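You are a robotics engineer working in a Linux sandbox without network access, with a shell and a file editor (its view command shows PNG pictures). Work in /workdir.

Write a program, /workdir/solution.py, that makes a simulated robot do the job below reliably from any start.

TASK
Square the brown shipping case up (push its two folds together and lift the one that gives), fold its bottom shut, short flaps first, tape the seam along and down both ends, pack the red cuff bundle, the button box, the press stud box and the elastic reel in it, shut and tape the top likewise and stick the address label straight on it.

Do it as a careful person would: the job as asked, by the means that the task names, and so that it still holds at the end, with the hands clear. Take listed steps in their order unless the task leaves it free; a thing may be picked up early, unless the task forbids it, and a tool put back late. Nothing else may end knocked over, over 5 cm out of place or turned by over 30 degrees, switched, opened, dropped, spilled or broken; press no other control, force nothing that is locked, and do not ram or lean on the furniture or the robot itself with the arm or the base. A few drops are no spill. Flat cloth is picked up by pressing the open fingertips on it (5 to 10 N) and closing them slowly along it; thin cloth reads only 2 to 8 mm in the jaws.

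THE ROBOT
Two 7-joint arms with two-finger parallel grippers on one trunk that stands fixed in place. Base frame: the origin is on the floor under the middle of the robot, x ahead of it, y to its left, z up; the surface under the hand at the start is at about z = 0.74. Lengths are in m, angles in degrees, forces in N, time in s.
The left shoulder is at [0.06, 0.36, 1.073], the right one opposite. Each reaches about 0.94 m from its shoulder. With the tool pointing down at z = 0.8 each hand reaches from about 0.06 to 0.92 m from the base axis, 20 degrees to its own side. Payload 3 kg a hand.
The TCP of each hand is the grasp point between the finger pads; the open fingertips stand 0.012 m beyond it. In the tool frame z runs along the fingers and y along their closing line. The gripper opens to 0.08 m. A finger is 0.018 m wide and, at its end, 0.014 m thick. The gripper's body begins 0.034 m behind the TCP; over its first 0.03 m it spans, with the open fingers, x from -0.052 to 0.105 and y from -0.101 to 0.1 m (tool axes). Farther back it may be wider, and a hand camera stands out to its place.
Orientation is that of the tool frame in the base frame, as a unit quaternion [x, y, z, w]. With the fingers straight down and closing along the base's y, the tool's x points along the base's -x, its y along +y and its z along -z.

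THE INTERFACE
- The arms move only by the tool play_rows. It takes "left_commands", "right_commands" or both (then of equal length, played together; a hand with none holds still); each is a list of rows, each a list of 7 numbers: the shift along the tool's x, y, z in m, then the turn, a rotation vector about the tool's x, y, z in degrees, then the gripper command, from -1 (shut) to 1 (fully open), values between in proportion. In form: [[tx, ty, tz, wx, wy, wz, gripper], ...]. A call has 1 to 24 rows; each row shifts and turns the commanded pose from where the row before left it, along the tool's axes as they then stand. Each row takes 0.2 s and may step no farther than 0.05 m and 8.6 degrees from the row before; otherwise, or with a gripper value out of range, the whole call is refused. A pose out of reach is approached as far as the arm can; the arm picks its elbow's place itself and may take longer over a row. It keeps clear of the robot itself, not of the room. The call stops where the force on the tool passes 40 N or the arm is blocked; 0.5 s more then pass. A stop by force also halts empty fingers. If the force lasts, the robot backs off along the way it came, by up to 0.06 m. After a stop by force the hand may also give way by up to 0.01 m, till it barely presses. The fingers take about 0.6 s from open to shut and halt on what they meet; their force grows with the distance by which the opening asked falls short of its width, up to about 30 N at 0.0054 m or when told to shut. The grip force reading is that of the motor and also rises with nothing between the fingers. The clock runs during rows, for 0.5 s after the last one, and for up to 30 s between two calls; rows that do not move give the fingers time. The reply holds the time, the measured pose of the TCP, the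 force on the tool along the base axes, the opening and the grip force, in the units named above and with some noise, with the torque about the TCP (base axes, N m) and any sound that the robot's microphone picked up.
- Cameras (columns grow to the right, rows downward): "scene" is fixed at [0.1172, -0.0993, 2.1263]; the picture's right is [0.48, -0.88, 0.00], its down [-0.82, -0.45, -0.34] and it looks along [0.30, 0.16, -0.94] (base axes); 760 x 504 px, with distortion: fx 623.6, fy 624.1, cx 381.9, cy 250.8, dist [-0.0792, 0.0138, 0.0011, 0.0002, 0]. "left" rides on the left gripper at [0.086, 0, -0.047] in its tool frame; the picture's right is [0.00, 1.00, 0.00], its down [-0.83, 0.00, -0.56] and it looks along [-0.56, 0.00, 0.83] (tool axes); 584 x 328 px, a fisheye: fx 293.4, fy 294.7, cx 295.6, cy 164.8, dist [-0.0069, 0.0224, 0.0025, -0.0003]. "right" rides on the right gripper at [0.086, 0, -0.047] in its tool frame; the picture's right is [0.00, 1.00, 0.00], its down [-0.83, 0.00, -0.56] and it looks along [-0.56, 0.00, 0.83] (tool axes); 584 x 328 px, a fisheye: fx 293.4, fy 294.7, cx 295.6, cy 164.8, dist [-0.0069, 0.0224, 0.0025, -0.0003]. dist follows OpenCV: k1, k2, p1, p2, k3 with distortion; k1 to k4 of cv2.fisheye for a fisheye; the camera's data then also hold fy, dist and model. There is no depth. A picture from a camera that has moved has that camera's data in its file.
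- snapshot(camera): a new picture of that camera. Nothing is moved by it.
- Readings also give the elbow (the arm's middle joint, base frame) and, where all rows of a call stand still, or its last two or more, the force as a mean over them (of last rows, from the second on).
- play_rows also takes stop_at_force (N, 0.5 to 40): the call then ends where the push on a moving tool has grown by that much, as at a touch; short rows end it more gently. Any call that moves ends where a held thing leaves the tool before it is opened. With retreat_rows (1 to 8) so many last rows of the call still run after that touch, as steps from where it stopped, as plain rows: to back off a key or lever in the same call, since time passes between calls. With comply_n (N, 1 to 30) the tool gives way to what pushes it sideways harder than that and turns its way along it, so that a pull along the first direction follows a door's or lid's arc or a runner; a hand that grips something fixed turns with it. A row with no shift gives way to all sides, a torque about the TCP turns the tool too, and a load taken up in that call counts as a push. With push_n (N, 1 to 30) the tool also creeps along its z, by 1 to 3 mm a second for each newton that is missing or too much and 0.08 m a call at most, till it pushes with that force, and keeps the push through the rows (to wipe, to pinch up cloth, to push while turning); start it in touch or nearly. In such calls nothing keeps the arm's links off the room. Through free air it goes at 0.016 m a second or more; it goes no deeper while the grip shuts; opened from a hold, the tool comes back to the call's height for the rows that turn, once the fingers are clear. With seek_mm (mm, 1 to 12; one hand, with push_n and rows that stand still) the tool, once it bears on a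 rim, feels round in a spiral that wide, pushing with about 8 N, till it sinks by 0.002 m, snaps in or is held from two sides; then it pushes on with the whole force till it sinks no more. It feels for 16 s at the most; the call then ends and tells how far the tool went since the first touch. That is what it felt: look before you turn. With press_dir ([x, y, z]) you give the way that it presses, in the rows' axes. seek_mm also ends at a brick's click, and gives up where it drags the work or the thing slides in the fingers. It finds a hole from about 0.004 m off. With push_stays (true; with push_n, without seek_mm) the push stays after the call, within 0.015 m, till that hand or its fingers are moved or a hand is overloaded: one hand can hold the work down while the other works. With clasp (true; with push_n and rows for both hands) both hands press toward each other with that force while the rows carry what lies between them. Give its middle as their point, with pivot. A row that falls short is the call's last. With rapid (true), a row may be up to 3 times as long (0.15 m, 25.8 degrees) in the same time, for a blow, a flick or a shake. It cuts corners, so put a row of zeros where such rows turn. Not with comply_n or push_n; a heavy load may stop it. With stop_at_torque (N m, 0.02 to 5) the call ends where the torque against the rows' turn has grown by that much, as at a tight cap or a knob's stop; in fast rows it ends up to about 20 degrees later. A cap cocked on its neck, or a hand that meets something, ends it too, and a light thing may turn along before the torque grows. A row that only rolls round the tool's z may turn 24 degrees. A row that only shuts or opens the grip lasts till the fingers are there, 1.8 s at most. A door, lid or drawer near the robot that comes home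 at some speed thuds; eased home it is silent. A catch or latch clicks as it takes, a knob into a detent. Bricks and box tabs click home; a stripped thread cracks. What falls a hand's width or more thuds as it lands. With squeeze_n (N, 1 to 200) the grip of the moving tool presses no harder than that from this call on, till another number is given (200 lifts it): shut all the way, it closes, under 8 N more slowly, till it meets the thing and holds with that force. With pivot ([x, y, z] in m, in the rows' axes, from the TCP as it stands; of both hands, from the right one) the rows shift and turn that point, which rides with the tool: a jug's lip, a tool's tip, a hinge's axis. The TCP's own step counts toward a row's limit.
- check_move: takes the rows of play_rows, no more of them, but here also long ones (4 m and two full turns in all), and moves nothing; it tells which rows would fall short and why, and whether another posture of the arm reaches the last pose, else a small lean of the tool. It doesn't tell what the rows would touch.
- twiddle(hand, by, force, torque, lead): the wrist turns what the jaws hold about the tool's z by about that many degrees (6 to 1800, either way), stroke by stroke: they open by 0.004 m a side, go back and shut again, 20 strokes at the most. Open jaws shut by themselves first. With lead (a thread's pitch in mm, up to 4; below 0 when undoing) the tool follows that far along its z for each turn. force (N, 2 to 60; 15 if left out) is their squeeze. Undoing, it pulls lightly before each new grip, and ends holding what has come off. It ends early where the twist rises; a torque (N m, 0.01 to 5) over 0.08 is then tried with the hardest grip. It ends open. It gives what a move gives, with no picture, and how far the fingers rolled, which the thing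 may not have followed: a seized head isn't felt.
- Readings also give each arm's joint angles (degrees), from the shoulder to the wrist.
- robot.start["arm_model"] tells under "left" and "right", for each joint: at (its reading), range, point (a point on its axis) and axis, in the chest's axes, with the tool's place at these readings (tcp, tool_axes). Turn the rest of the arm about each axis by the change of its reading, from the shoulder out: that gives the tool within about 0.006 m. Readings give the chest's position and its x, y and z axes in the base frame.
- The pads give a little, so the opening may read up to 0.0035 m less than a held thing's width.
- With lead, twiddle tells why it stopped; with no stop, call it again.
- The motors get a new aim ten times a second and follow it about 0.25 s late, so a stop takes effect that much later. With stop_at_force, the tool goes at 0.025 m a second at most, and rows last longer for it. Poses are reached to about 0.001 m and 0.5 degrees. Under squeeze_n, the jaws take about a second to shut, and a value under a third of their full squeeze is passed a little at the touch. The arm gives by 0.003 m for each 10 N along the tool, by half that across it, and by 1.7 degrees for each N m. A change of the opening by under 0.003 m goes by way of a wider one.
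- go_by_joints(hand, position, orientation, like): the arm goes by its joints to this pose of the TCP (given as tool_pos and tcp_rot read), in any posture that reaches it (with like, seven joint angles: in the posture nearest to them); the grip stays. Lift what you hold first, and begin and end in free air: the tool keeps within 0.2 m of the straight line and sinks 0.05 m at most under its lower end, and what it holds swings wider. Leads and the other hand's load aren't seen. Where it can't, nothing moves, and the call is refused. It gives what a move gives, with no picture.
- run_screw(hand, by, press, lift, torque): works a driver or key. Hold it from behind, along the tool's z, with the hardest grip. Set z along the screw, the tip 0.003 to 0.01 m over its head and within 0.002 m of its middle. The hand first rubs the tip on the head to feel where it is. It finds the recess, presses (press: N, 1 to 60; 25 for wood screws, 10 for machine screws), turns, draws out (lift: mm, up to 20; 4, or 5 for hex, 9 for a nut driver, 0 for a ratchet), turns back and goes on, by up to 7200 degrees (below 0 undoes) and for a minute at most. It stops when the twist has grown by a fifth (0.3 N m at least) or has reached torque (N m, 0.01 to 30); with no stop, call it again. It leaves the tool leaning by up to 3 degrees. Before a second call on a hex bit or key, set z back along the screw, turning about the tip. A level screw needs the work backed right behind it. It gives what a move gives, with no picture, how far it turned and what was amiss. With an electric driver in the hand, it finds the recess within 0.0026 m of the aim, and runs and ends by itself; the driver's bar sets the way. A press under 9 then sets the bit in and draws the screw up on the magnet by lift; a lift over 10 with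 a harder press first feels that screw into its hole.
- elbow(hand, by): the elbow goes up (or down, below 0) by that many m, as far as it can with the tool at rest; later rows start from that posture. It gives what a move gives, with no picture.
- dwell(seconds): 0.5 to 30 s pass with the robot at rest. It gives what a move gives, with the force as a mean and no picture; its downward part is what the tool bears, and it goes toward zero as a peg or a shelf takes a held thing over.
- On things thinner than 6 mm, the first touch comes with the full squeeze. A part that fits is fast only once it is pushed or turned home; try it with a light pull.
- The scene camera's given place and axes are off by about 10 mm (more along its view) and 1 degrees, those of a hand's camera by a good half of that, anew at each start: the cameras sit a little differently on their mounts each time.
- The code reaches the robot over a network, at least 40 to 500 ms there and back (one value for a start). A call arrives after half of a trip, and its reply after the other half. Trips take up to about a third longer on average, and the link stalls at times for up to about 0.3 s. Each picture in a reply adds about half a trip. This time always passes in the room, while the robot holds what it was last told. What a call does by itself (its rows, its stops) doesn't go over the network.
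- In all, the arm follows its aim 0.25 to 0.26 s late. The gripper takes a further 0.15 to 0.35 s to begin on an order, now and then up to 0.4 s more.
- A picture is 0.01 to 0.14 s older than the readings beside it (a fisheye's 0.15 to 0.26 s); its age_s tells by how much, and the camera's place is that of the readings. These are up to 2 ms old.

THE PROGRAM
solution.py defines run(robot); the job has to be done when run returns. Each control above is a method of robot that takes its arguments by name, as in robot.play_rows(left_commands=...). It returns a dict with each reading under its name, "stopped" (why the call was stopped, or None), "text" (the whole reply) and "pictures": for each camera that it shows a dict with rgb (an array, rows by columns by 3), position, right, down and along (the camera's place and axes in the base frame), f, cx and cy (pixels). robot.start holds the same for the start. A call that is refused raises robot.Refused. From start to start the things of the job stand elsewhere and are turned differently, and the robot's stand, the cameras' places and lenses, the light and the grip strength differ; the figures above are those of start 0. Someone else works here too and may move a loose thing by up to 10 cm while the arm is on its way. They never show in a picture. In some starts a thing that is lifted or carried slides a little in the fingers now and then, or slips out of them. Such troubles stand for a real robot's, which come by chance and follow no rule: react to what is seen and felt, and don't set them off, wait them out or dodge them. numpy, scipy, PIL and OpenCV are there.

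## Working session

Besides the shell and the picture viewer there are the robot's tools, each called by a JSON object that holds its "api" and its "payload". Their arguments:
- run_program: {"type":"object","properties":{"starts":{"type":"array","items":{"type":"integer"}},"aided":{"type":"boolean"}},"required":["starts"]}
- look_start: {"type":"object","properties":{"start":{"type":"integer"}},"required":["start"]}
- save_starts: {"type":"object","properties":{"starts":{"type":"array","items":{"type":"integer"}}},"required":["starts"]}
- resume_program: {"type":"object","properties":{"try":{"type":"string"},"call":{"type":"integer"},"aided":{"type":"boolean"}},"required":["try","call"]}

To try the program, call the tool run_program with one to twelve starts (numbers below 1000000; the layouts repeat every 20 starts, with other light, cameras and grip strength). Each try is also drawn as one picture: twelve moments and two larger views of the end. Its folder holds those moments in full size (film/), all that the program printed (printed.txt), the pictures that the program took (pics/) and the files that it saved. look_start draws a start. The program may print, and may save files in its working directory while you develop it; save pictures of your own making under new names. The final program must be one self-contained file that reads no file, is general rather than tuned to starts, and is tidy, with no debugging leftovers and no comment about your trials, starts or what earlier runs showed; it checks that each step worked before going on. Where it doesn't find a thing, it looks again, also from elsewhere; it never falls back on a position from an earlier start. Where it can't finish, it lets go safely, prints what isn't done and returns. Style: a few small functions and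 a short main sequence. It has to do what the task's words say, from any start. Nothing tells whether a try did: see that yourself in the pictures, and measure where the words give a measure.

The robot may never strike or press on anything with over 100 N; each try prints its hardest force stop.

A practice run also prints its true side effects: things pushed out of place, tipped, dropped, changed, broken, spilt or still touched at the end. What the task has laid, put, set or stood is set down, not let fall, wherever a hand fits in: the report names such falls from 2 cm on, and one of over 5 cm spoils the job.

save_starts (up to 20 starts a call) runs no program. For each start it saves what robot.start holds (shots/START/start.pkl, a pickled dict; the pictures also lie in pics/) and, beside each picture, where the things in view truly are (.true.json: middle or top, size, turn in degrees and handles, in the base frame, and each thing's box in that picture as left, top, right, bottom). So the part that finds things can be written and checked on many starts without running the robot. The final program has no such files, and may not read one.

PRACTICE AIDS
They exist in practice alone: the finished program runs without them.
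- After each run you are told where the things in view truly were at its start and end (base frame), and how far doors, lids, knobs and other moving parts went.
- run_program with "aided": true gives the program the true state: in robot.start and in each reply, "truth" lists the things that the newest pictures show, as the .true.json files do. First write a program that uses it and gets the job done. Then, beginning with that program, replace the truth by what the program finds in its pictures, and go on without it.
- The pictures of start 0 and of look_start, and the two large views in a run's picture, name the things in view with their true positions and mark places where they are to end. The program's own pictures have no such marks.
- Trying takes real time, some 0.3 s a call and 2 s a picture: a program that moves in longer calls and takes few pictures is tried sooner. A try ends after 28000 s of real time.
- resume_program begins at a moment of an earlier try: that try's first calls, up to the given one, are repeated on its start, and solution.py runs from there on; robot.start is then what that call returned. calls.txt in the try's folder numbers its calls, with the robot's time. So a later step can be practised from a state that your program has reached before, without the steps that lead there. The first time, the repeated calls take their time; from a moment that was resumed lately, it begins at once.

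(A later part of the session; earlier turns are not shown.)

```bash
cd /workdir; ls; ls dev; nproc; free -g
```

```text
aik.py
an.py
dev
k1.py
k2.py
k3.py
k4.py
k5.py
k6.py
lay.py
lg
mont.py
pics
runs
shots
solution.py
start0
tr.py
v
base.py
cam.py
e1.py
e10.py
e11.py
e12.py
e13.py
e13a.py
e13b.py
e13c.py
e13d.py
e13e.py
e14.py
e15.py
e16.py
e17.py
e18.py
e19.py
e2.py
e20.py
e3.py
e4.py
e5.py
e6.py
e7.py
e8.py
e9.py
ik.py
kin.py
steps.py
2
               total        used        free      shared  buff/cache   available
Mem:               3           0           3           0           0           3
Swap:              0           0           0
```

```bash
cd /workdir; cat dev/base.py dev/ik.py dev/steps.py dev/cam.py
```

```text
import numpy as np, cv2, json, pickle
from scipy.spatial.transform import Rotation as Rot, Slerp
np.set_printoptions(precision=4, suppress=True, linewidth=160)
A = lambda *v: np.array(v, float)
UP = A(0, 0, 1)
def unit(v):
    v = np.asarray(v, float); return v / np.linalg.norm(v)
def rot(axis, deg):
    return Rot.from_rotvec(unit(axis) * np.radians(deg)).as_matrix()
def frame(z, x=None, y=None):
    z = unit(z)
    if x is not None:
        x = unit(np.asarray(x, float) - z * np.dot(x, z)); y = np.cross(z, x)
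    else:
        y = unit(np.asarray(y, float) - z * np.dot(y, z)); x = np.cross(y, z)
    return np.column_stack([x, y, z])
DOWN = frame([0, 0, -1], x=[-1, 0, 0])

class Bot:
    def __init__(s, robot):
        s.r = robot; s.truth = {}; s.n = 0
        s.take(robot.start)
        s.cmd = {h: (s.pos(h), s.R(h)) for h in ('left', 'right')}
        s.grip = {h: min(1, s.gap(h) / 0.04 - 1) if s.gap(h) > 0.075 else -1 for h in ('left', 'right')}
    def take(s, rep):
        if 'left_tool_pos' in rep: s.last = rep
        s.heard = getattr(s, 'heard', []) + [w for l in rep.get('text', '').split('\n') if l.startswith('heard:') for w in l[7:].split(', ')]
        for t in rep.get('truth', []) or []:
            s.truth[t['name']] = t
        return rep
    def pos(s, h): return np.array(s.last[h + '_tool_pos'])
    def R(s, h): return Rot.from_quat(s.last[h + '_tcp_rot']).as_matrix()
    def force(s, h): return np.array(s.last[h + '_force'])
    def torque(s, h): return np.array(s.last[h + '_ft_torque'])
    def gap(s, h): return s.last[h + '_finger_gap']
    def q(s, h): return np.array(s.last[h + '_joint angles'])
    def show(s, tag='', hs='lr', q=False):
        print(tag, *[f"{h[0]} {s.pos(h)} err {((s.pos(h) - s.at(h)) * 1000).round(1)} F {s.force(h)} " + (f'gap {s.gap(h)}' if s.gap(h) > 0.0005 else '') + (f" q {s.q(h).round(0)}" if q else '') for h in ('left', 'right') if h[0] in hs], (s.last['stopped'] or '')[:60])
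    def steps(s, p0, R0, p1, R1, v, w):
        ang = np.degrees(Rot.from_matrix(R0.T @ R1).magnitude())
        return max(1, int(np.ceil(max(np.linalg.norm(p1 - p0) / v, ang / w))))
    def path(s, v=0.04, w=8.0, pre={}, **kw):
        """kw: left=[(p,R[,grip]),...], right=..., others go to play_rows"""
        way = {h: kw.pop(h) for h in ('left', 'right') if h in kw}
        cur = {h: s.cmd[h] for h in way}
        rows = {h: [] for h in way}
        for i in range(len(next(iter(way.values())))):
            n = max(s.steps(*cur[h], np.asarray(way[h][i][0]), way[h][i][1], v, w) for h in way)
            for h in way:
                p0, R0 = cur[h]; p1, R1 = np.asarray(way[h][i][0], float), way[h][i][1]
                if len(way[h][i]) > 2: s.grip[h] = way[h][i][2]
                rv = Rot.from_matrix(R0.T @ R1).as_rotvec() / n
                Rk = R0
                for k in range(n):
                    rows[h].append([*map(float, Rk.T @ (p1 - p0) / n), *map(float, np.degrees(rv)), float(s.grip[h])])
                    Rk = Rk @ Rot.from_rotvec(rv).as_matrix()
                cur[h] = (p1, R1)
        N = len(next(iter(rows.values())))
        for k in range(0, N, 24):
            rep = s.take(s.r.play_rows(**{h + '_commands': rows[h][k:k + 24] for h in rows}, **kw))
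            if rep['stopped']: break
        for h in way:
            s.cmd[h] = (s.pos(h), cur[h][1]) if rep['stopped'] or 'push_n' in kw or 'comply_n' in kw else cur[h]
        if rep['stopped'] and 'now the measured' in rep['stopped']:
            s.cmd = {h: (s.pos(h), s.R(h)) for h in s.cmd}
        extra = [l for l in rep['text'].split('\n') if ':' not in l[:22] and 'allow a turn' not in l]
        if extra and 'stop_at_force' not in kw:
            print('   !!', extra)
            if any('reach' in l for l in extra):
                for h in way: s.cmd[h] = (s.pos(h), s.R(h))
        return rep
    def at(s, h): return s.cmd[h][0].copy()
    def by(s, h, d, **kw): return s.go(h, s.at(h) + d, **kw)
    def go(s, h, p, R=None, **kw):
        return s.path(**{h: [(p, s.cmd[h][1] if R is None else R)]}, **kw)
    def jaws(s, h, g, n=4, **kw):
        s.grip[h] = g
        return s.take(s.r.play_rows(**{h + '_commands': [[0, 0, 0, 0, 0, 0, float(g)]] * n}, **kw))
    def joints(s, h, p, R, like=None):
        kw = {} if like is None else {'like': [float(a) for a in like]}
        rep = s.take(s.r.go_by_joints(hand=h, position=[float(a) for a in p], orientation=[float(a) for a in Rot.from_matrix(R).as_quat()], **kw))
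        s.cmd[h] = (s.pos(h), s.R(h)) if rep['stopped'] else (np.array(p, float), R)
        return rep
    def swing(s, h, way):
        m, Q = best_postures(h, way); print('   swing', h[0], round(m), None if Q is None else np.degrees(Q[0]).round())
        return s.joints(h, *way[0][:2], like=None if Q is None else np.degrees(Q[0]))
    def snap(s, cam):
        return s.take(s.r.snapshot(camera=cam))['pictures'][cam]
    def look(s, h, target, along, dist, down_hint):
        """put the hand camera at target - along*dist"""
        along = unit(along)
        C = frame(along, y=down_hint)  # x=right,y=down,z=along
        Ct = np.column_stack([[0, 1, 0], unit([-0.829, 0, -0.559]), unit([-0.559, 0, 0.829])])
        R = C @ Ct.T
        p = np.asarray(target) - along * dist - R @ A(0.086, 0, -0.047)
        return p, R
import builtins
_log = []
def print(*a, **k):
    with open('log.txt', 'a') as f: builtins.print(*a, file=f, **k)
def tr(b, cam='scene', tag=''):
    b.truth = {}
    b.snap(cam)
    s = ''
    for n, t in b.truth.items():
        if n == 'brown shipping case': s += f" case {t['centre']} yaw {t['yaw']} tilt {t['tilt']};"
        elif 'now' in t and (abs(t['now']) > 1.5 and 'wall' not in n or 'wall' in n and 'w=' not in s): s += ' ' + ''.join(w[0] if w not in ('back','bottom') else w[:2] for w in n.split()[3:]) + f"={t['now']:g}"
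    print(tag, s)

def gunpose(roller, d, lean):
    gx = -(UP * np.cos(np.radians(lean)) + d * np.sin(np.radians(lean))); gz = np.cross(UP, d)
    return np.asarray(roller, float), np.column_stack([gx, np.cross(gz, gx), gz])
def mean(b, h, tag='', t=1.0):
    b.take(b.r.dwell(seconds=t)); print(tag, h[0], b.pos(h), 'err', ((b.pos(h) - b.at(h)) * 1000).round(1), 'F', b.force(h), 'T', b.torque(h), 'gap', b.gap(h), b.last[h + '_grip_force'], [l for l in b.last['text'].split('\n') if ':' not in l[:22] or 'sound' in l or 'hear' in l])
SHOULDER = {'left': A(.06, .36, 1.073), 'right': A(.06, -.36, 1.073)}
LIMITS = np.radians([[-164, 164], [-99, 99], [-164, 164], [6, 174], [-164, 164], [-33, 179], [-209, 119]])
def postures(h, p, R, n=90):
    """All joint postures that give the pose, sampled over the last joint."""
    turn = lambda axis, q: Rot.from_euler(axis, q[:, None])
    sign = 1 if h == 'right' else -1
    upper, fore = A(.0825, 0, .316), A(-.0825, 0, .384)
    q7 = np.linspace(*LIMITS[6], n)
    R6 = Rot.from_matrix(R) * turn('z', -sign * q7)
    wrist = p + R6.apply(A(.088, 0, -.207)) - SHOULDER[h]
    bend = ((wrist ** 2).sum(1) - upper @ upper - fore @ fore) / (2 * np.linalg.norm(upper) * np.linalg.norm(fore))
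    q4 = np.arccos(np.clip(bend, -1, 1)) + np.arctan2(.0825, .316) + np.arctan2(.0825, .384)
    m = -turn('y', -q4).apply(upper) - fore
    k = R6.inv().apply(-wrist)
    side = (m ** 2).sum(1) - m[:, 2] ** 2 - k[:, 1] ** 2
    out = []
    for s in (1, -1):
        x = s * np.sqrt(np.maximum(side, 0))
        q6 = (np.arctan2(x, m[:, 2]) - np.arctan2(k[:, 0], k[:, 2]) + 1.8) % (2 * np.pi) - 1.8
        q5 = (np.arctan2(m[:, 1], m[:, 0]) - np.arctan2(k[:, 1], x) + np.pi) % (2 * np.pi) - np.pi
        M = (R6 * (turn('y', q4) * turn('z', q5) * turn('y', q6)).inv()).as_matrix()
        f = np.where(M[:, 0, 2] < 0, -1, 1)
        q1, q2, q3 = np.arctan2(f * M[:, 1, 2], f * M[:, 0, 2]), f * np.arccos(np.clip(M[:, 2, 2], -1, 1)), np.arctan2(f * M[:, 2, 1], -f * M[:, 2, 0])
        out.append(np.c_[sign * q1, q2, sign * q3, q4, sign * q5, q6, q7][(side > 0) & (abs(bend) < 1)])
    return np.vstack(out)
def margin(Q):
    return np.degrees(np.minimum(Q - LIMITS[:, 0], LIMITS[:, 1] - Q).min(-1))
def between(a, b, v, w):
    r = Rot.from_matrix(a[1].T @ b[1]).as_rotvec()
    n = max(1, int(np.ceil(max(np.linalg.norm(a[0] - b[0]) / v, np.degrees(np.linalg.norm(r)) / w))))
    return [(a[0] + (b[0] - a[0]) * k / n, a[1] @ Rot.from_rotvec(r * k / n).as_matrix()) for k in range(1, n + 1)]
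def best_postures(h, way):
    """The postures along a way that stay farthest from the joint limits, and that margin in degrees."""
    way = [way[0]] + [P for a, b in zip(way, way[1:]) for P in between(a, b, .03, 8)]
    Qs = [postures(h, *P[:2]) for P in way]
    if not all(len(Q) for Q in Qs): return -99, None
    worth = lambda Q: np.minimum(margin(Q), 30) - 6 * np.abs(Q[:, 2])
    value, links = worth(Qs[-1]), []
    for Q, nxt in zip(Qs[-2::-1], Qs[:0:-1]):
        jump = np.abs(Q[:, None] - nxt[None])[..., [1, 3, 4, 5, 6]].max(2)
        V = np.where(jump < .45, value - .2 * jump, -99)
        links.append(V.argmax(1)); value = np.minimum(V.max(1), worth(Q))
    i = value.argmax(); best = value[i]; track = [Qs[0][i]]
    for Q, link in zip(Qs[1:], links[::-1]):
        i = link[i]; track.append(Q[i])
    track = np.array(track)
    return (margin(track).min() if best > -90 else -99), track
def sind(a): return np.sin(np.radians(a))
def cosd(a): return np.cos(np.radians(a))
def open_case(b, c, u, top=52):
    v = np.cross(UP, u)
    L = c - 0.11 * u; F = c + 0.26 * u
    RL = frame(-UP, x=-u); RR = frame(-UP, x=u)
    b.grip = {'left': -1, 'right': -1}
    pl = L - 0.02 * u + UP * 0.1; pr = F + 0.025 * u + UP * 0.1
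    b.path(left=[(pl, RL)], right=[(pr, RR)])
    b.path(left=[(pl - UP * 0.0855, RL)], right=[(pr - UP * 0.083, RR)], v=0.02)
    b.go('left', L - u * 0.0115 + UP * 0.0145)
    b.by('right', - u * 0.04, stop_at_force=4, v=0.003)
    l0, r0 = b.at('left'), b.at('right')
    def way(a, sq):
        return dict(left=(l0 + u * sq, RL), right=(r0 + 0.15 * (u * (cosd(a) - 1) + UP * (sind(a) - sind(2))) - u * sq, RR))
    def run(P, **kw):
        W = [way(*p) for p in P]; b.path(left=[w['left'] for w in W], right=[w['right'] for w in W], **kw)
    run([(2, 0.01)], v=0.003); b.show('pushed')
    run([(7, .010), (12, .008), (22, .004), (32, .002), (42, .001), (top, .0005)], v=0.006); b.show('top'); tr(b)
    b.r.dwell(seconds=10)
    run([(42, 0), (32, 0), (22, -0.001)], v=0.006); tr(b)
    b.path(left=[(l0 - u * 0.01, RL)], right=[(b.at('right') + u * 0.025 - UP * 0.012, RR)], v=0.003); tr(b)
    b.path(left=[(l0 - u * 0.02 + UP * 0.2, RL)], right=[(b.at('right') + UP * 0.15, RR)])
    return l0 + u * 0.1215 - UP * (l0[2] - 0.74)
def stand_up(b, c, u, a, side=1):
    v = np.cross(UP, u); pitch = 45; r = 0.058; du = -0.04
    def hand(hinge, p):
        z = v * cosd(p) - UP * sind(p)
        return hinge - z * r, frame(z, x=u * side)
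    hinge = c + u * (0.15 * cosd(a) + du) + UP * (0.0053 + 0.15 * sind(a)) - v * 0.0505
    p, R = hand(hinge, pitch)
    b.grip['right'] = 0.25
    z = R[:, 2]; n = np.cross(u, z)
    p0 = hinge - v * 0.0755 + z * 0.012 + n * 0.020
    b.path(right=[(p0 - z * 0.06 + UP * 0.08, R), (p0 - z * 0.05, R)]); b.show('pre', 'r', q=True); b.snap('right')
    b.path(right=[(p0, R), (p, R)], v=0.01); b.show('in', 'r'); tr(b)
    b.jaws('right', -1, 6); mean(b, 'right', 'pinched'); tr(b)
    edge = c + v * 0.126; arm = hinge - edge
    W = [hand(edge + rot(u, -t) @ arm + UP * 0.006, pitch + (90 - pitch) * t / 90) for t in range(10, 91, 10)]
    b.path(right=W[:4], v=0.015, w=4); b.show('half', 'r', q=True); tr(b)
    b.path(right=W[4:], v=0.015, w=4); mean(b, 'right', 'up'); tr(b)
def leaning(inward, lean):
    """fingers down, camera outward, leaning outward"""
    return frame(inward * sind(lean) - UP * cosd(lean), x=-inward * cosd(lean) - UP * sind(lean))
def overfold(b, B, u, a0, a1):
    v = np.cross(UP, u)
    def tip(a, off=0):
        w = -(u * cosd(a) + v * sind(a)); m = -u * sind(a) + v * cosd(a)
        return B + w * 0.125 + m * (0.0215 + off) + UP * 0.165, leaning(rot(UP, max(0, a - 90) * 0.8 + 5) @ u, 55)
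    b.grip['left'] = -1
    p, R = tip(a0, 0.015)
    b.path(left=[(p - u * 0.05, R), (p, R)]); b.show('pusher', q=True)
    for a2 in a1:
        b.path(left=[tip(a) for a in np.linspace(a0, a2, 12)], v=0.01); mean(b, 'left', a2); mean(b, 'right', a2, 0.5); tr(b)
        b.path(left=[tip(a) for a in np.linspace(a2, a2 - 55, 6)], v=0.01); tr(b); a0 = a2 - 55
def touch(R, point, n):
    """TCP that puts the fingertip's nearest edge on the plane (point, n)"""
    c = min((R @ A(x, 0, .012) for x in (-.009, .009)), key=lambda c: c @ n)
    return point - R @ A(0, 0, .012) - n * ((c - R @ A(0, 0, .012)) @ n), R
def long_way(P, o, a, r, off=0, lean=35, zh=.1765):
    d = UP * cosd(a) - o * sind(a); n = o * cosd(a) + UP * sind(a)
    return touch(leaning(-o, lean), P + o * .07675 + UP * zh + d * r + n * (.00175 + off), n)
def flap_pose(P, o, reach, zh, a, r, lean, side=1, off=0):
    """fingertip on a flap at angle a (inward +), r from hinge; side 1 = outer face, -1 = inner face"""
    d = UP * cosd(a) - o * sind(a); n = (o * cosd(a) + UP * sind(a)) * side
    return touch(leaning(-o, lean), P + o * reach + UP * zh + d * r + n * (.00175 + off), n)
def fs(b, ax): return f"F {b.force('left') @ ax:.1f} {b.force('left')[2]} | {b.force('right') @ ax:.1f} {b.force('right')[2]} {(b.last['stopped'] or '')[:40]}"
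def tip_pose(P, o, reach, zh, a, lean, off=0):
    """finger's inner face against the flap's edge"""
    R = leaning(-o, lean); e = P + o * reach + UP * zh + (UP * cosd(a) - o * sind(a)) * .0755
    return e + R @ A(.009 + off, 0, .006), R
def fold_pose(P, o, reach, zh, a, last, r_last, lean_last):
    if a > 0:
        return flap_pose(P, o, reach, zh, a, np.interp(a, [0, last], [.0595, r_last]), np.interp(a, [0, 60], [0, lean_last]))
    depth = np.interp(a, [-55, 0], [.009, .016])
    return P + o * (reach - .0755 * sind(a) + .00175 * cosd(a) + .009) + UP * (zh + .0755 * cosd(a) - depth + .012), leaning(-o, 0)
def gun(b, cam='scene', tag=''):
    b.truth = {}; b.snap(cam); s = ''
    G = b.truth.get('red tape gun')
    if G: s += f" gun in tool {(b.R('right').T @ (np.array(G['centre']) - b.pos('right'))).round(3)}"
    for n, t in b.truth.items():
        if 'tape' in n and n != 'red tape gun': s += str(t)
        if n == 'brown shipping case': s += f" case {t['centre']} {t['yaw']} {t['tilt']}"
        if n.endswith(('front bottom flap', 'back bottom flap')): s += f" {t['now']}"
    print(tag, s)
def said(b): return [l for l in b.last['text'].split('\n') if ':' not in l[:22] and 'allow a' not in l or 'hear' in l]
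def both(b, W, **kw): return b.path(**{h: [w[h] for w in W] for h in W[0]}, **kw)
def flip_pose(P, v, phi, height, off, way=1):
    T = rot(v, phi * way); out = {}
    for h, o in (('left', v), ('right', -v)):
        p, R = touch(leaning(-o, 60 + 55 * phi / 180), o * (.0785 + off), o)
        out[h] = (P + UP * height + T @ p, T @ R)
    return out
def fold2(P, o, reach, zh, a, last, r_last, lean_last):
    if a > 0:
        return flap_pose(P, o, reach, zh, a, np.interp(a, [0, last], [.0595, r_last]), np.interp(a, [0, 60], [0, lean_last]))
    R = leaning(-o, np.interp(a, [-80, -35], [22, 0])); depth = np.interp(a, [-80, 0], [.012, .016])
    edge = P + o * (reach - .0755 * sind(a) + .00175 * cosd(a)) + UP * (zh + .0755 * cosd(a))
    return edge + R @ A(.009, 0, depth - .012), R
def clasp_pose(P, yaw, z, off):
    v = rot(UP, yaw) @ A(0, 1, 0)
    return {h: touch(leaning(-o, 20), P + o * (.0785 + off) + UP * z, o) for h, o in (('right', -v), ('left', v))}
def press(b, h, n, want, zero=0, most=.012):
    """move along n until the hand presses with that force; how far it went"""
    went = 0; p0 = b.at(h); log = ''
    for k in range(10):
        b.take(b.r.dwell(seconds=.5)); f = -(b.force(h) - zero) @ n; log += f' {went * 1000:.1f}/{(b.pos(h) - p0) @ n * 1000:.1f}:{f:.1f}'
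        if abs(f - want) < .25 * want: break
        step = np.clip(np.clip((want - f) * .0004, -.003, .003), -most - went, most - went); b.by(h, n * step); went += step
        if 'heard' in b.last['text']: log += ' rip'
    print('   press', h, log); return went
RG = rot(A(0, 1, 0), -5) @ DOWN
def tape(b, P, u, top, pg):
    v = np.cross(UP, u); d = -u; e = .1135 + .012; fix = np.zeros(3)
    def tool(s, z, lean):
        p, G = gunpose(P + d * s + UP * (top + z) + fix, d, lean); return p + G @ pg, G @ RG
    def roll(W, tag):
        b.path(right=[tool(*w) for w in W], v=.004, w=2)
        print(tag, said(b), b.force('right') - zero, 'T', b.torque('right'), 'err', ((b.pos('right') - b.at('right')) * 1000).round(1), np.degrees(Rot.from_matrix(b.R('right') @ b.cmd['right'][1].T).as_rotvec()).round(1), b.gap('right'))
        if b.last['stopped']: raise SystemExit
    zero = 0
    b.path(right=[(A(.58, -.3, 1.2), tool(0, 0, -5)[1]), tool(-e - .02, .12, -5)], w=5); roll([(-e - .02, -.05, -5)], 'ready'); b.show(q=True)
    b.take(b.r.dwell(seconds=1)); zero = b.force('right'); gun(b)
    RL = leaning(u, 20); hp = touch(RL, P + d * .065 + UP * top - v * .003, UP)[0]; b.grip['left'] = 1
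    b.swing('left', [(hp + UP * .2, RL), (hp, RL)])
    b.go('left', hp + UP * .08); b.go('left', hp - UP * .003, v=.008); press(b, 'left', -UP, 20)
    roll([(-e - .002, -.05, -5)], 'near'); k1 = press(b, 'right', d, 3.5, zero, .015); fix = d * k1; roll([(-e - .002, -.05, -5)], 'on')
    roll([(-e - .002, -.002, -5)], 'up'); fix = d * (k1 - .005)
    roll([(-.1135 - .013 * cosd(a), .013 * sind(a), -5) for a in (15, 45, 70, 90)] + [(-.11, .013, 0)], 'corner')
    fix = fix - UP * press(b, 'right', -UP, 9, zero)
    roll([(-.04, .013, 10)], 'top'); fix = fix - UP * press(b, 'right', -UP, 12, zero)
    b.by('left', UP * .03, v=.005); gun(b, 'left')
    RL = leaning(-v, 40); hp = touch(RL, P + v * .058 + UP * top, UP)[0]
    b.path(left=[(b.at('left') + v * .15 + UP * .03, b.cmd['left'][1]), (hp + v * .1 + UP * .06, RL), (hp + UP * .02, RL)]); b.go('left', hp, v=.005); press(b, 'left', -UP, 18)
    fix = fix - d * (fix @ d)
    roll([(.03, .014, 10)], 'top'); roll([(.08, .014, 20)], 'top'); roll([(.108, .014, 35)], 'top'); fix = fix - UP * press(b, 'right', -UP, 5, zero)
    fix = fix + UP * .003
    roll([(.1135 + .015 * cosd(a), .014 * sind(a), 52 - a / 90 * 17) for a in (90, 60, 30, 0)] + [(e + .003, -.006, 52)], 'corner')
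    fix = -d * press(b, 'right', -d, 4, zero)
    for z in (-.03, -.05, -.065, -.074): roll([(e + .003, z, 52)], f'down {z}')
    for a in (48, 45, 42, 39, 36):
        roll([(e + .003, -.074, a)], f'cut {a}')
        if 'snap' in b.last['text']: break
    roll([(e + .04, -.07, 42), (e + .04, .1, 30)], 'away'); b.by('left', UP * .1)
def project(pic, P):
    P = np.asarray(P, float)
    M = np.array([pic['right'], pic['down'], pic['along']])
    c = (P - np.asarray(pic['position'])) @ M.T
    k = pic['dist']
    if pic['model'] == 'fisheye':
        r = np.hypot(c[..., 0], c[..., 1]) + 1e-12
        t = np.arctan2(r, c[..., 2]); t2 = t * t
        s = t * (1 + t2 * (k[0] + t2 * (k[1] + t2 * (k[2] + t2 * k[3])))) / r
        x, y = c[..., 0] * s, c[..., 1] * s
    else:
        z = np.maximum(c[..., 2], 1e-6)
        a, b = c[..., 0] / z, c[..., 1] / z
        r2 = np.minimum(a * a + b * b, 1.5); s = 1 + r2 * (k[0] + r2 * (k[1] + r2 * k[4]))
        x = a * s + 2 * k[2] * a * b + k[3] * (r2 + 2 * a * a)
        y = b * s + k[2] * (r2 + 2 * b * b) + 2 * k[3] * a * b
    return np.stack([pic['f'] * x + pic['cx'], pic['fy'] * y + pic['cy']], -1)
def rays(pic, uv):
    uv = np.asarray(uv, float).reshape(-1, 1, 2)
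    K = np.array([[pic['f'], 0, pic['cx']], [0, pic['fy'], pic['cy']], [0, 0, 1]])
    d = np.asarray(pic['dist'], float)
    n = (cv2.fisheye.undistortPoints(uv, K, d) if pic['model'] == 'fisheye' else cv2.undistortPoints(uv, K, d))[:, 0]
    v = np.column_stack([n, np.ones(len(n))]) @ np.array([pic['right'], pic['down'], pic['along']])
    return v / np.linalg.norm(v, axis=1, keepdims=True)
def onplane(pic, uv, z):
    v = rays(pic, uv); o = np.asarray(pic['position'])
    return o + v * ((z - o[2]) / v[:, 2])[:, None]
def ortho(pic, o, ex, ey, w, h, res):
    """columns run along ex, rows along ey, centred on o"""
    u = (np.arange(round(w / res)) + 0.5) * res - w / 2; v = (np.arange(round(h / res)) + 0.5) * res - h / 2
    P = np.asarray(o) + u[None, :, None] * np.asarray(ex) + v[:, None, None] * np.asarray(ey)
    uv = project(pic, P).astype(np.float32)
    return cv2.remap(pic['rgb'], uv[..., 0], uv[..., 1], cv2.INTER_CUBIC)
```

```bash
cd /workdir; cat dev/e20.py; ls runs/039_start15 runs/039_start15/*; cat runs/039_start15/calls.txt | tail -30; ./lg
```

```text
def run(robot):
    b = Bot(robot); b.grip = dict(right=.3, left=1)
    P = A(.574, .02, .74); u = rot(UP, 1) @ A(1, 0, 0); v = np.cross(UP, u); d = -u; top = .1783; e = .1255
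    Rw = rot(UP, 27); g = A(.607, -.363, .769) + Rw @ A(0.139 - .2, -0.059 + .042, -.016); R = Rw @ RG
    b.swing('right', [(g + UP * .25, R), (g, R)])
    b.go('right', g + UP * .02); b.go('right', g - UP * .0015, v=.005); b.show('palm', 'r'); b.jaws('right', -1, 5); b.by('right', UP * .05, v=.015)
    pg = A(-.203, .036, -.016)
    def tool(s, z, lean):
        p, G = gunpose(P + d * s + UP * (top + z) + v * .012, d, lean); return p + G @ pg, G @ RG
    zero = 0
    def roll(W, tag=''):
        b.heard = []; b.path(right=[tool(*w) for w in W] + [tool(*W[-1])] * 2, v=.005, w=2.5); F = b.force('right') - zero
        print(tag, np.round(W[-1], 4), 'F', round(F @ u, 1), round(F[2], 1), 'T', b.torque('right')[1], 'err', ((b.pos('right') - b.at('right')) * 1000).round(1), b.gap('right'), *b.heard)
        if b.last['stopped']: raise SystemExit
    b.path(right=[(g + UP * .3, R), (A(.58, -.3, 1.2), tool(0, 0, -5)[1]), tool(-e - .02, .08, -5), tool(-e - .02, -.06, -5)], w=6); roll([(-e - .005, -.06, -5)]); zero = b.force('right')
    RL = leaning(-v, 40); hp = touch(RL, P + v * .064 + UP * top, UP)[0]
    b.swing('left', [(hp + UP * .1 + v * .05, RL), (hp, RL)]); b.go('left', hp + UP * .01); b.go('left', hp - UP * .003, v=.005); b.show('hold', 'l')
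    k = 0; lean = -5
    for k, lean in [(x * .001, -5) for x in (0, 1.5, 3, 4, 5, 6, 7, 9, 11)] + [(.008, -15), (.008, -25), (.008, 3)]:
        roll([(-e + k, -.06, lean)], 'press')
        if b.heard: break
    for z in (-.04, -.02, 0): roll([(-e + k, z, lean)], 'up')
    k = min(k, .005)
    for a in (30, 60, 90): roll([(-.1135 - (.012 - k) * cosd(a), .009 * sind(a), lean)], 'corner')
    for s, l in ((-.09, 0), (-.06, 5), (0, 10), (.07, 20), (.1135, 35)): roll([(s, .009, l)], 'top')
    for a in (60, 30, 0): roll([(.1135 + .008 * cosd(a), .009 * sind(a), 54 - a / 90 * 19)], 'corner')
    for z in (-.02, -.045, -.068): roll([(e - .005, z, 54)], 'down')
    for a in (48, 45, 42, 39, 36):
        roll([(e - .005, -.068, a)], 'cut')
        if b.heard: break
    roll([(e + .03, -.06, 42)], 'away'); b.heard = []; b.go('right', *tool(e + .04, .15, 30)); print(b.heard); gun(b)
    b.by('left', UP * .12); b.path(right=[(A(.58, -.35, 1.2), tool(0, 0, 0)[1])], w=6); gun(b)
    p, R = b.look('left', P + UP * (top - .03) - u * .11, u - UP * .8, .2, UP)
    b.swing('left', [(p * A(1, 1, 0) + UP * 1.1, R), (p, R)]); b.go('left', p); b.snap('left')
runs/039_start15/calls.txt
runs/039_start15/film.png
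runs/039_start15/log.txt
runs/039_start15/printed.txt
runs/039_start15/solution.py

runs/039_start15:
calls.txt
film
film.png
log.txt
pics
printed.txt
solution.py

runs/039_start15/film:
00_485s.png
01_515s.png
02_515s.png
03_543s.png
04_575s.png
05_575s.png
06_605s.png
07_605s.png
08_607s.png
09_612s.png
10_612s.png
11_618s.png

runs/039_start15/pics:
341_scene.json
341_scene.png
344_scene.json
344_scene.png
347_left.json
347_left.png
262 554.4 s play_rows
263 556.5 s play_rows
264 557.8 s play_rows
265 559.0 s play_rows
266 560.3 s play_rows
267 562.0 s play_rows
268 565.1 s play_rows
269 569.3 s play_rows
270 574.8 s play_rows
271 579.9 s play_rows
272 582.3 s play_rows
273 584.6 s play_rows
274 586.9 s play_rows
275 588.9 s play_rows
276 591.0 s play_rows
277 593.1 s play_rows
278 595.2 s play_rows
279 596.8 s play_rows
280 598.5 s play_rows
281 600.2 s play_rows
282 601.9 s play_rows
283 605.1 s play_rows
284 607.2 s play_rows
285 607.3 s snapshot
286 608.7 s play_rows
287 611.8 s play_rows
288 612.0 s snapshot
289 616.7 s go_by_joints
290 618.0 s play_rows
291 618.1 s snapshot
   swing r 34 [ -9.  -5.   3. 136.   4.  45. -36.]
palm r [ 0.5612 -0.4061  0.7532] err [ 0.8 -0.3  1.7] F [-2.4 -1.9  6.6] gap 0.0514 
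   !! ['stopped in row 8 (right hand): the held thing left the tool; the commanded pose is now the measured one']
 [-0.1305 -0.06   -5.    ] F -0.5 0.7 T -0.01 err [ 1.2  0.3 -4.6] 0.0
   swing l 46 [  73.    3.  -59.  127.   54.   54. -109.]
hold l [0.573  0.0918 0.9338] err [0.3 0.1 3.5] F [ 0.7 -0.1  9. ] gap 0.0798 
press [-0.1255 -0.06   -5.    ] F 0.4 -0.5 T 0.0 err [ 1.6  0.4 -3.8] 0.0
press [-0.124 -0.06  -5.   ] F 0.5 -0.3 T 0.04 err [ 1.5  0.1 -3.9] 0.0
press [-0.1225 -0.06   -5.    ] F 0.5 -0.3 T 0.02 err [ 2.3  0.4 -3.7] 0.0
press [-0.1215 -0.06   -5.    ] F 0.6 -0.3 T 0.03 err [ 1.2  0.2 -3.6] 0.0
press [-0.1205 -0.06   -5.    ] F 1.2 -1.2 T 0.0 err [ 1.1  0.2 -3.8] 0.0
press [-0.1195 -0.06   -5.    ] F 1.0 -1.1 T 0.01 err [ 1.7 -0.4 -4.4] 0.0
press [-0.1185 -0.06   -5.    ] F 0.0 0.0 T 0.04 err [ 1.3 -0.5 -3.9] 0.0
press [-0.1165 -0.06   -5.    ] F 0.3 -0.6 T -0.01 err [ 1.6 -1.4 -4.6] 0.0
press [-0.1145 -0.06   -5.    ] F -0.2 -0.7 T -0.02 err [ 1.4 -1.3 -3.8] 0.0
press [ -0.1175  -0.06   -15.    ] F 0.3 -0.4 T 0.03 err [ 1.7 -0.1 -4.5] 0.0
press [ -0.1175  -0.06   -25.    ] F 0.5 -0.6 T 0.01 err [ 1.2 -0.3 -4.8] 0.0
press [-0.1175 -0.06    3.    ] F 0.6 -0.5 T 0.01 err [ 1.7 -1.  -3.8] 0.0
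up [-0.1175 -0.04    3.    ] F 0.1 -1.5 T 0.01 err [ 1.4  0.1 -3.8] 0.0
up [-0.1175 -0.02    3.    ] F 0.5 0.2 T -0.02 err [ 2.   0.8 -3.6] 0.0
up [-0.1175  0.      3.    ] F 0.6 -0.9 T -0.01 err [ 2.4  0.4 -3.6] 0.0
corner [-0.1196  0.0045  3.    ] F -0.4 -0.3 T 0.03 err [ 2.3  0.7 -3.4] 0.0
corner [-0.117   0.0078  3.    ] F 0.1 -0.3 T -0.02 err [ 2.4  0.3 -3.2] 0.0
corner [-0.1135  0.009   3.    ] F 0.6 -1.3 T -0.01 err [ 2.3  0.7 -3.4] 0.0
top [-0.09   0.009  0.   ] F 0.7 -0.4 T 0.01 err [ 2.1  0.1 -2.5] 0.0
top [-0.06   0.009  5.   ] F 1.3 -1.0 T -0.03 err [ 1.6  0.6 -2. ] 0.0
top [ 0.     0.009 10.   ] F 0.6 -0.5 T 0.01 err [ 2.4  0.2 -1.5] 0.0
top [ 0.07   0.009 20.   ] F 1.4 -0.4 T 0.0 err [ 1.9 -0.3 -0.3] 0.0
top [ 0.1135  0.009  35.    ] F 0.5 -1.3 T 0.0 err [2.5 0.1 1.4] 0.0
corner [ 0.1175  0.0078 41.3333] F 0.3 -0.5 T -0.01 err [2.1 0.6 1.7] 0.0
corner [ 0.1204  0.0045 47.6667] F -0.2 -1.1 T 0.02 err [2.1 1.6 1.9] 0.0
corner [ 0.1215  0.     54.    ] F 0.6 -0.5 T -0.01 err [2.1 1.2 1.8] 0.0
down [ 0.1205 -0.02   54.    ] F 1.0 -0.7 T 0.05 err [2.1 0.5 2.2] 0.0
down [ 0.1205 -0.045  54.    ] F 0.4 0.2 T -0.03 err [ 1.4 -0.8  3.4] 0.0
down [ 0.1205 -0.068  54.    ] F 0.7 -0.3 T -0.02 err [1.1 0.1 3.8] 0.0
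cut [ 0.1205 -0.068  48.    ] F 0.3 -0.8 T 0.01 err [1.7 0.5 2.4] 0.0
cut [ 0.1205 -0.068  45.    ] F 0.7 0.2 T 0.0 err [1.7 1.4 1.8] 0.0
cut [ 0.1205 -0.068  42.    ] F 0.1 0.3 T -0.03 err [1.7 0.9 2.3] 0.0
cut [ 0.1205 -0.068  39.    ] F 1.1 -0.6 T -0.04 err [1.3 1.2 1.5] 0.0
cut [ 0.1205 -0.068  36.    ] F 1.4 -0.3 T -0.02 err [1.4 1.4 1.7] 0.0
away [ 0.1555 -0.06   42.    ] F 0.7 0.2 T 0.0 err [1.5 1.  2.7] 0.0
[]
 
 
   swing l 30 [ 38. -18.  10. 137. -13.  50.  56.]
```

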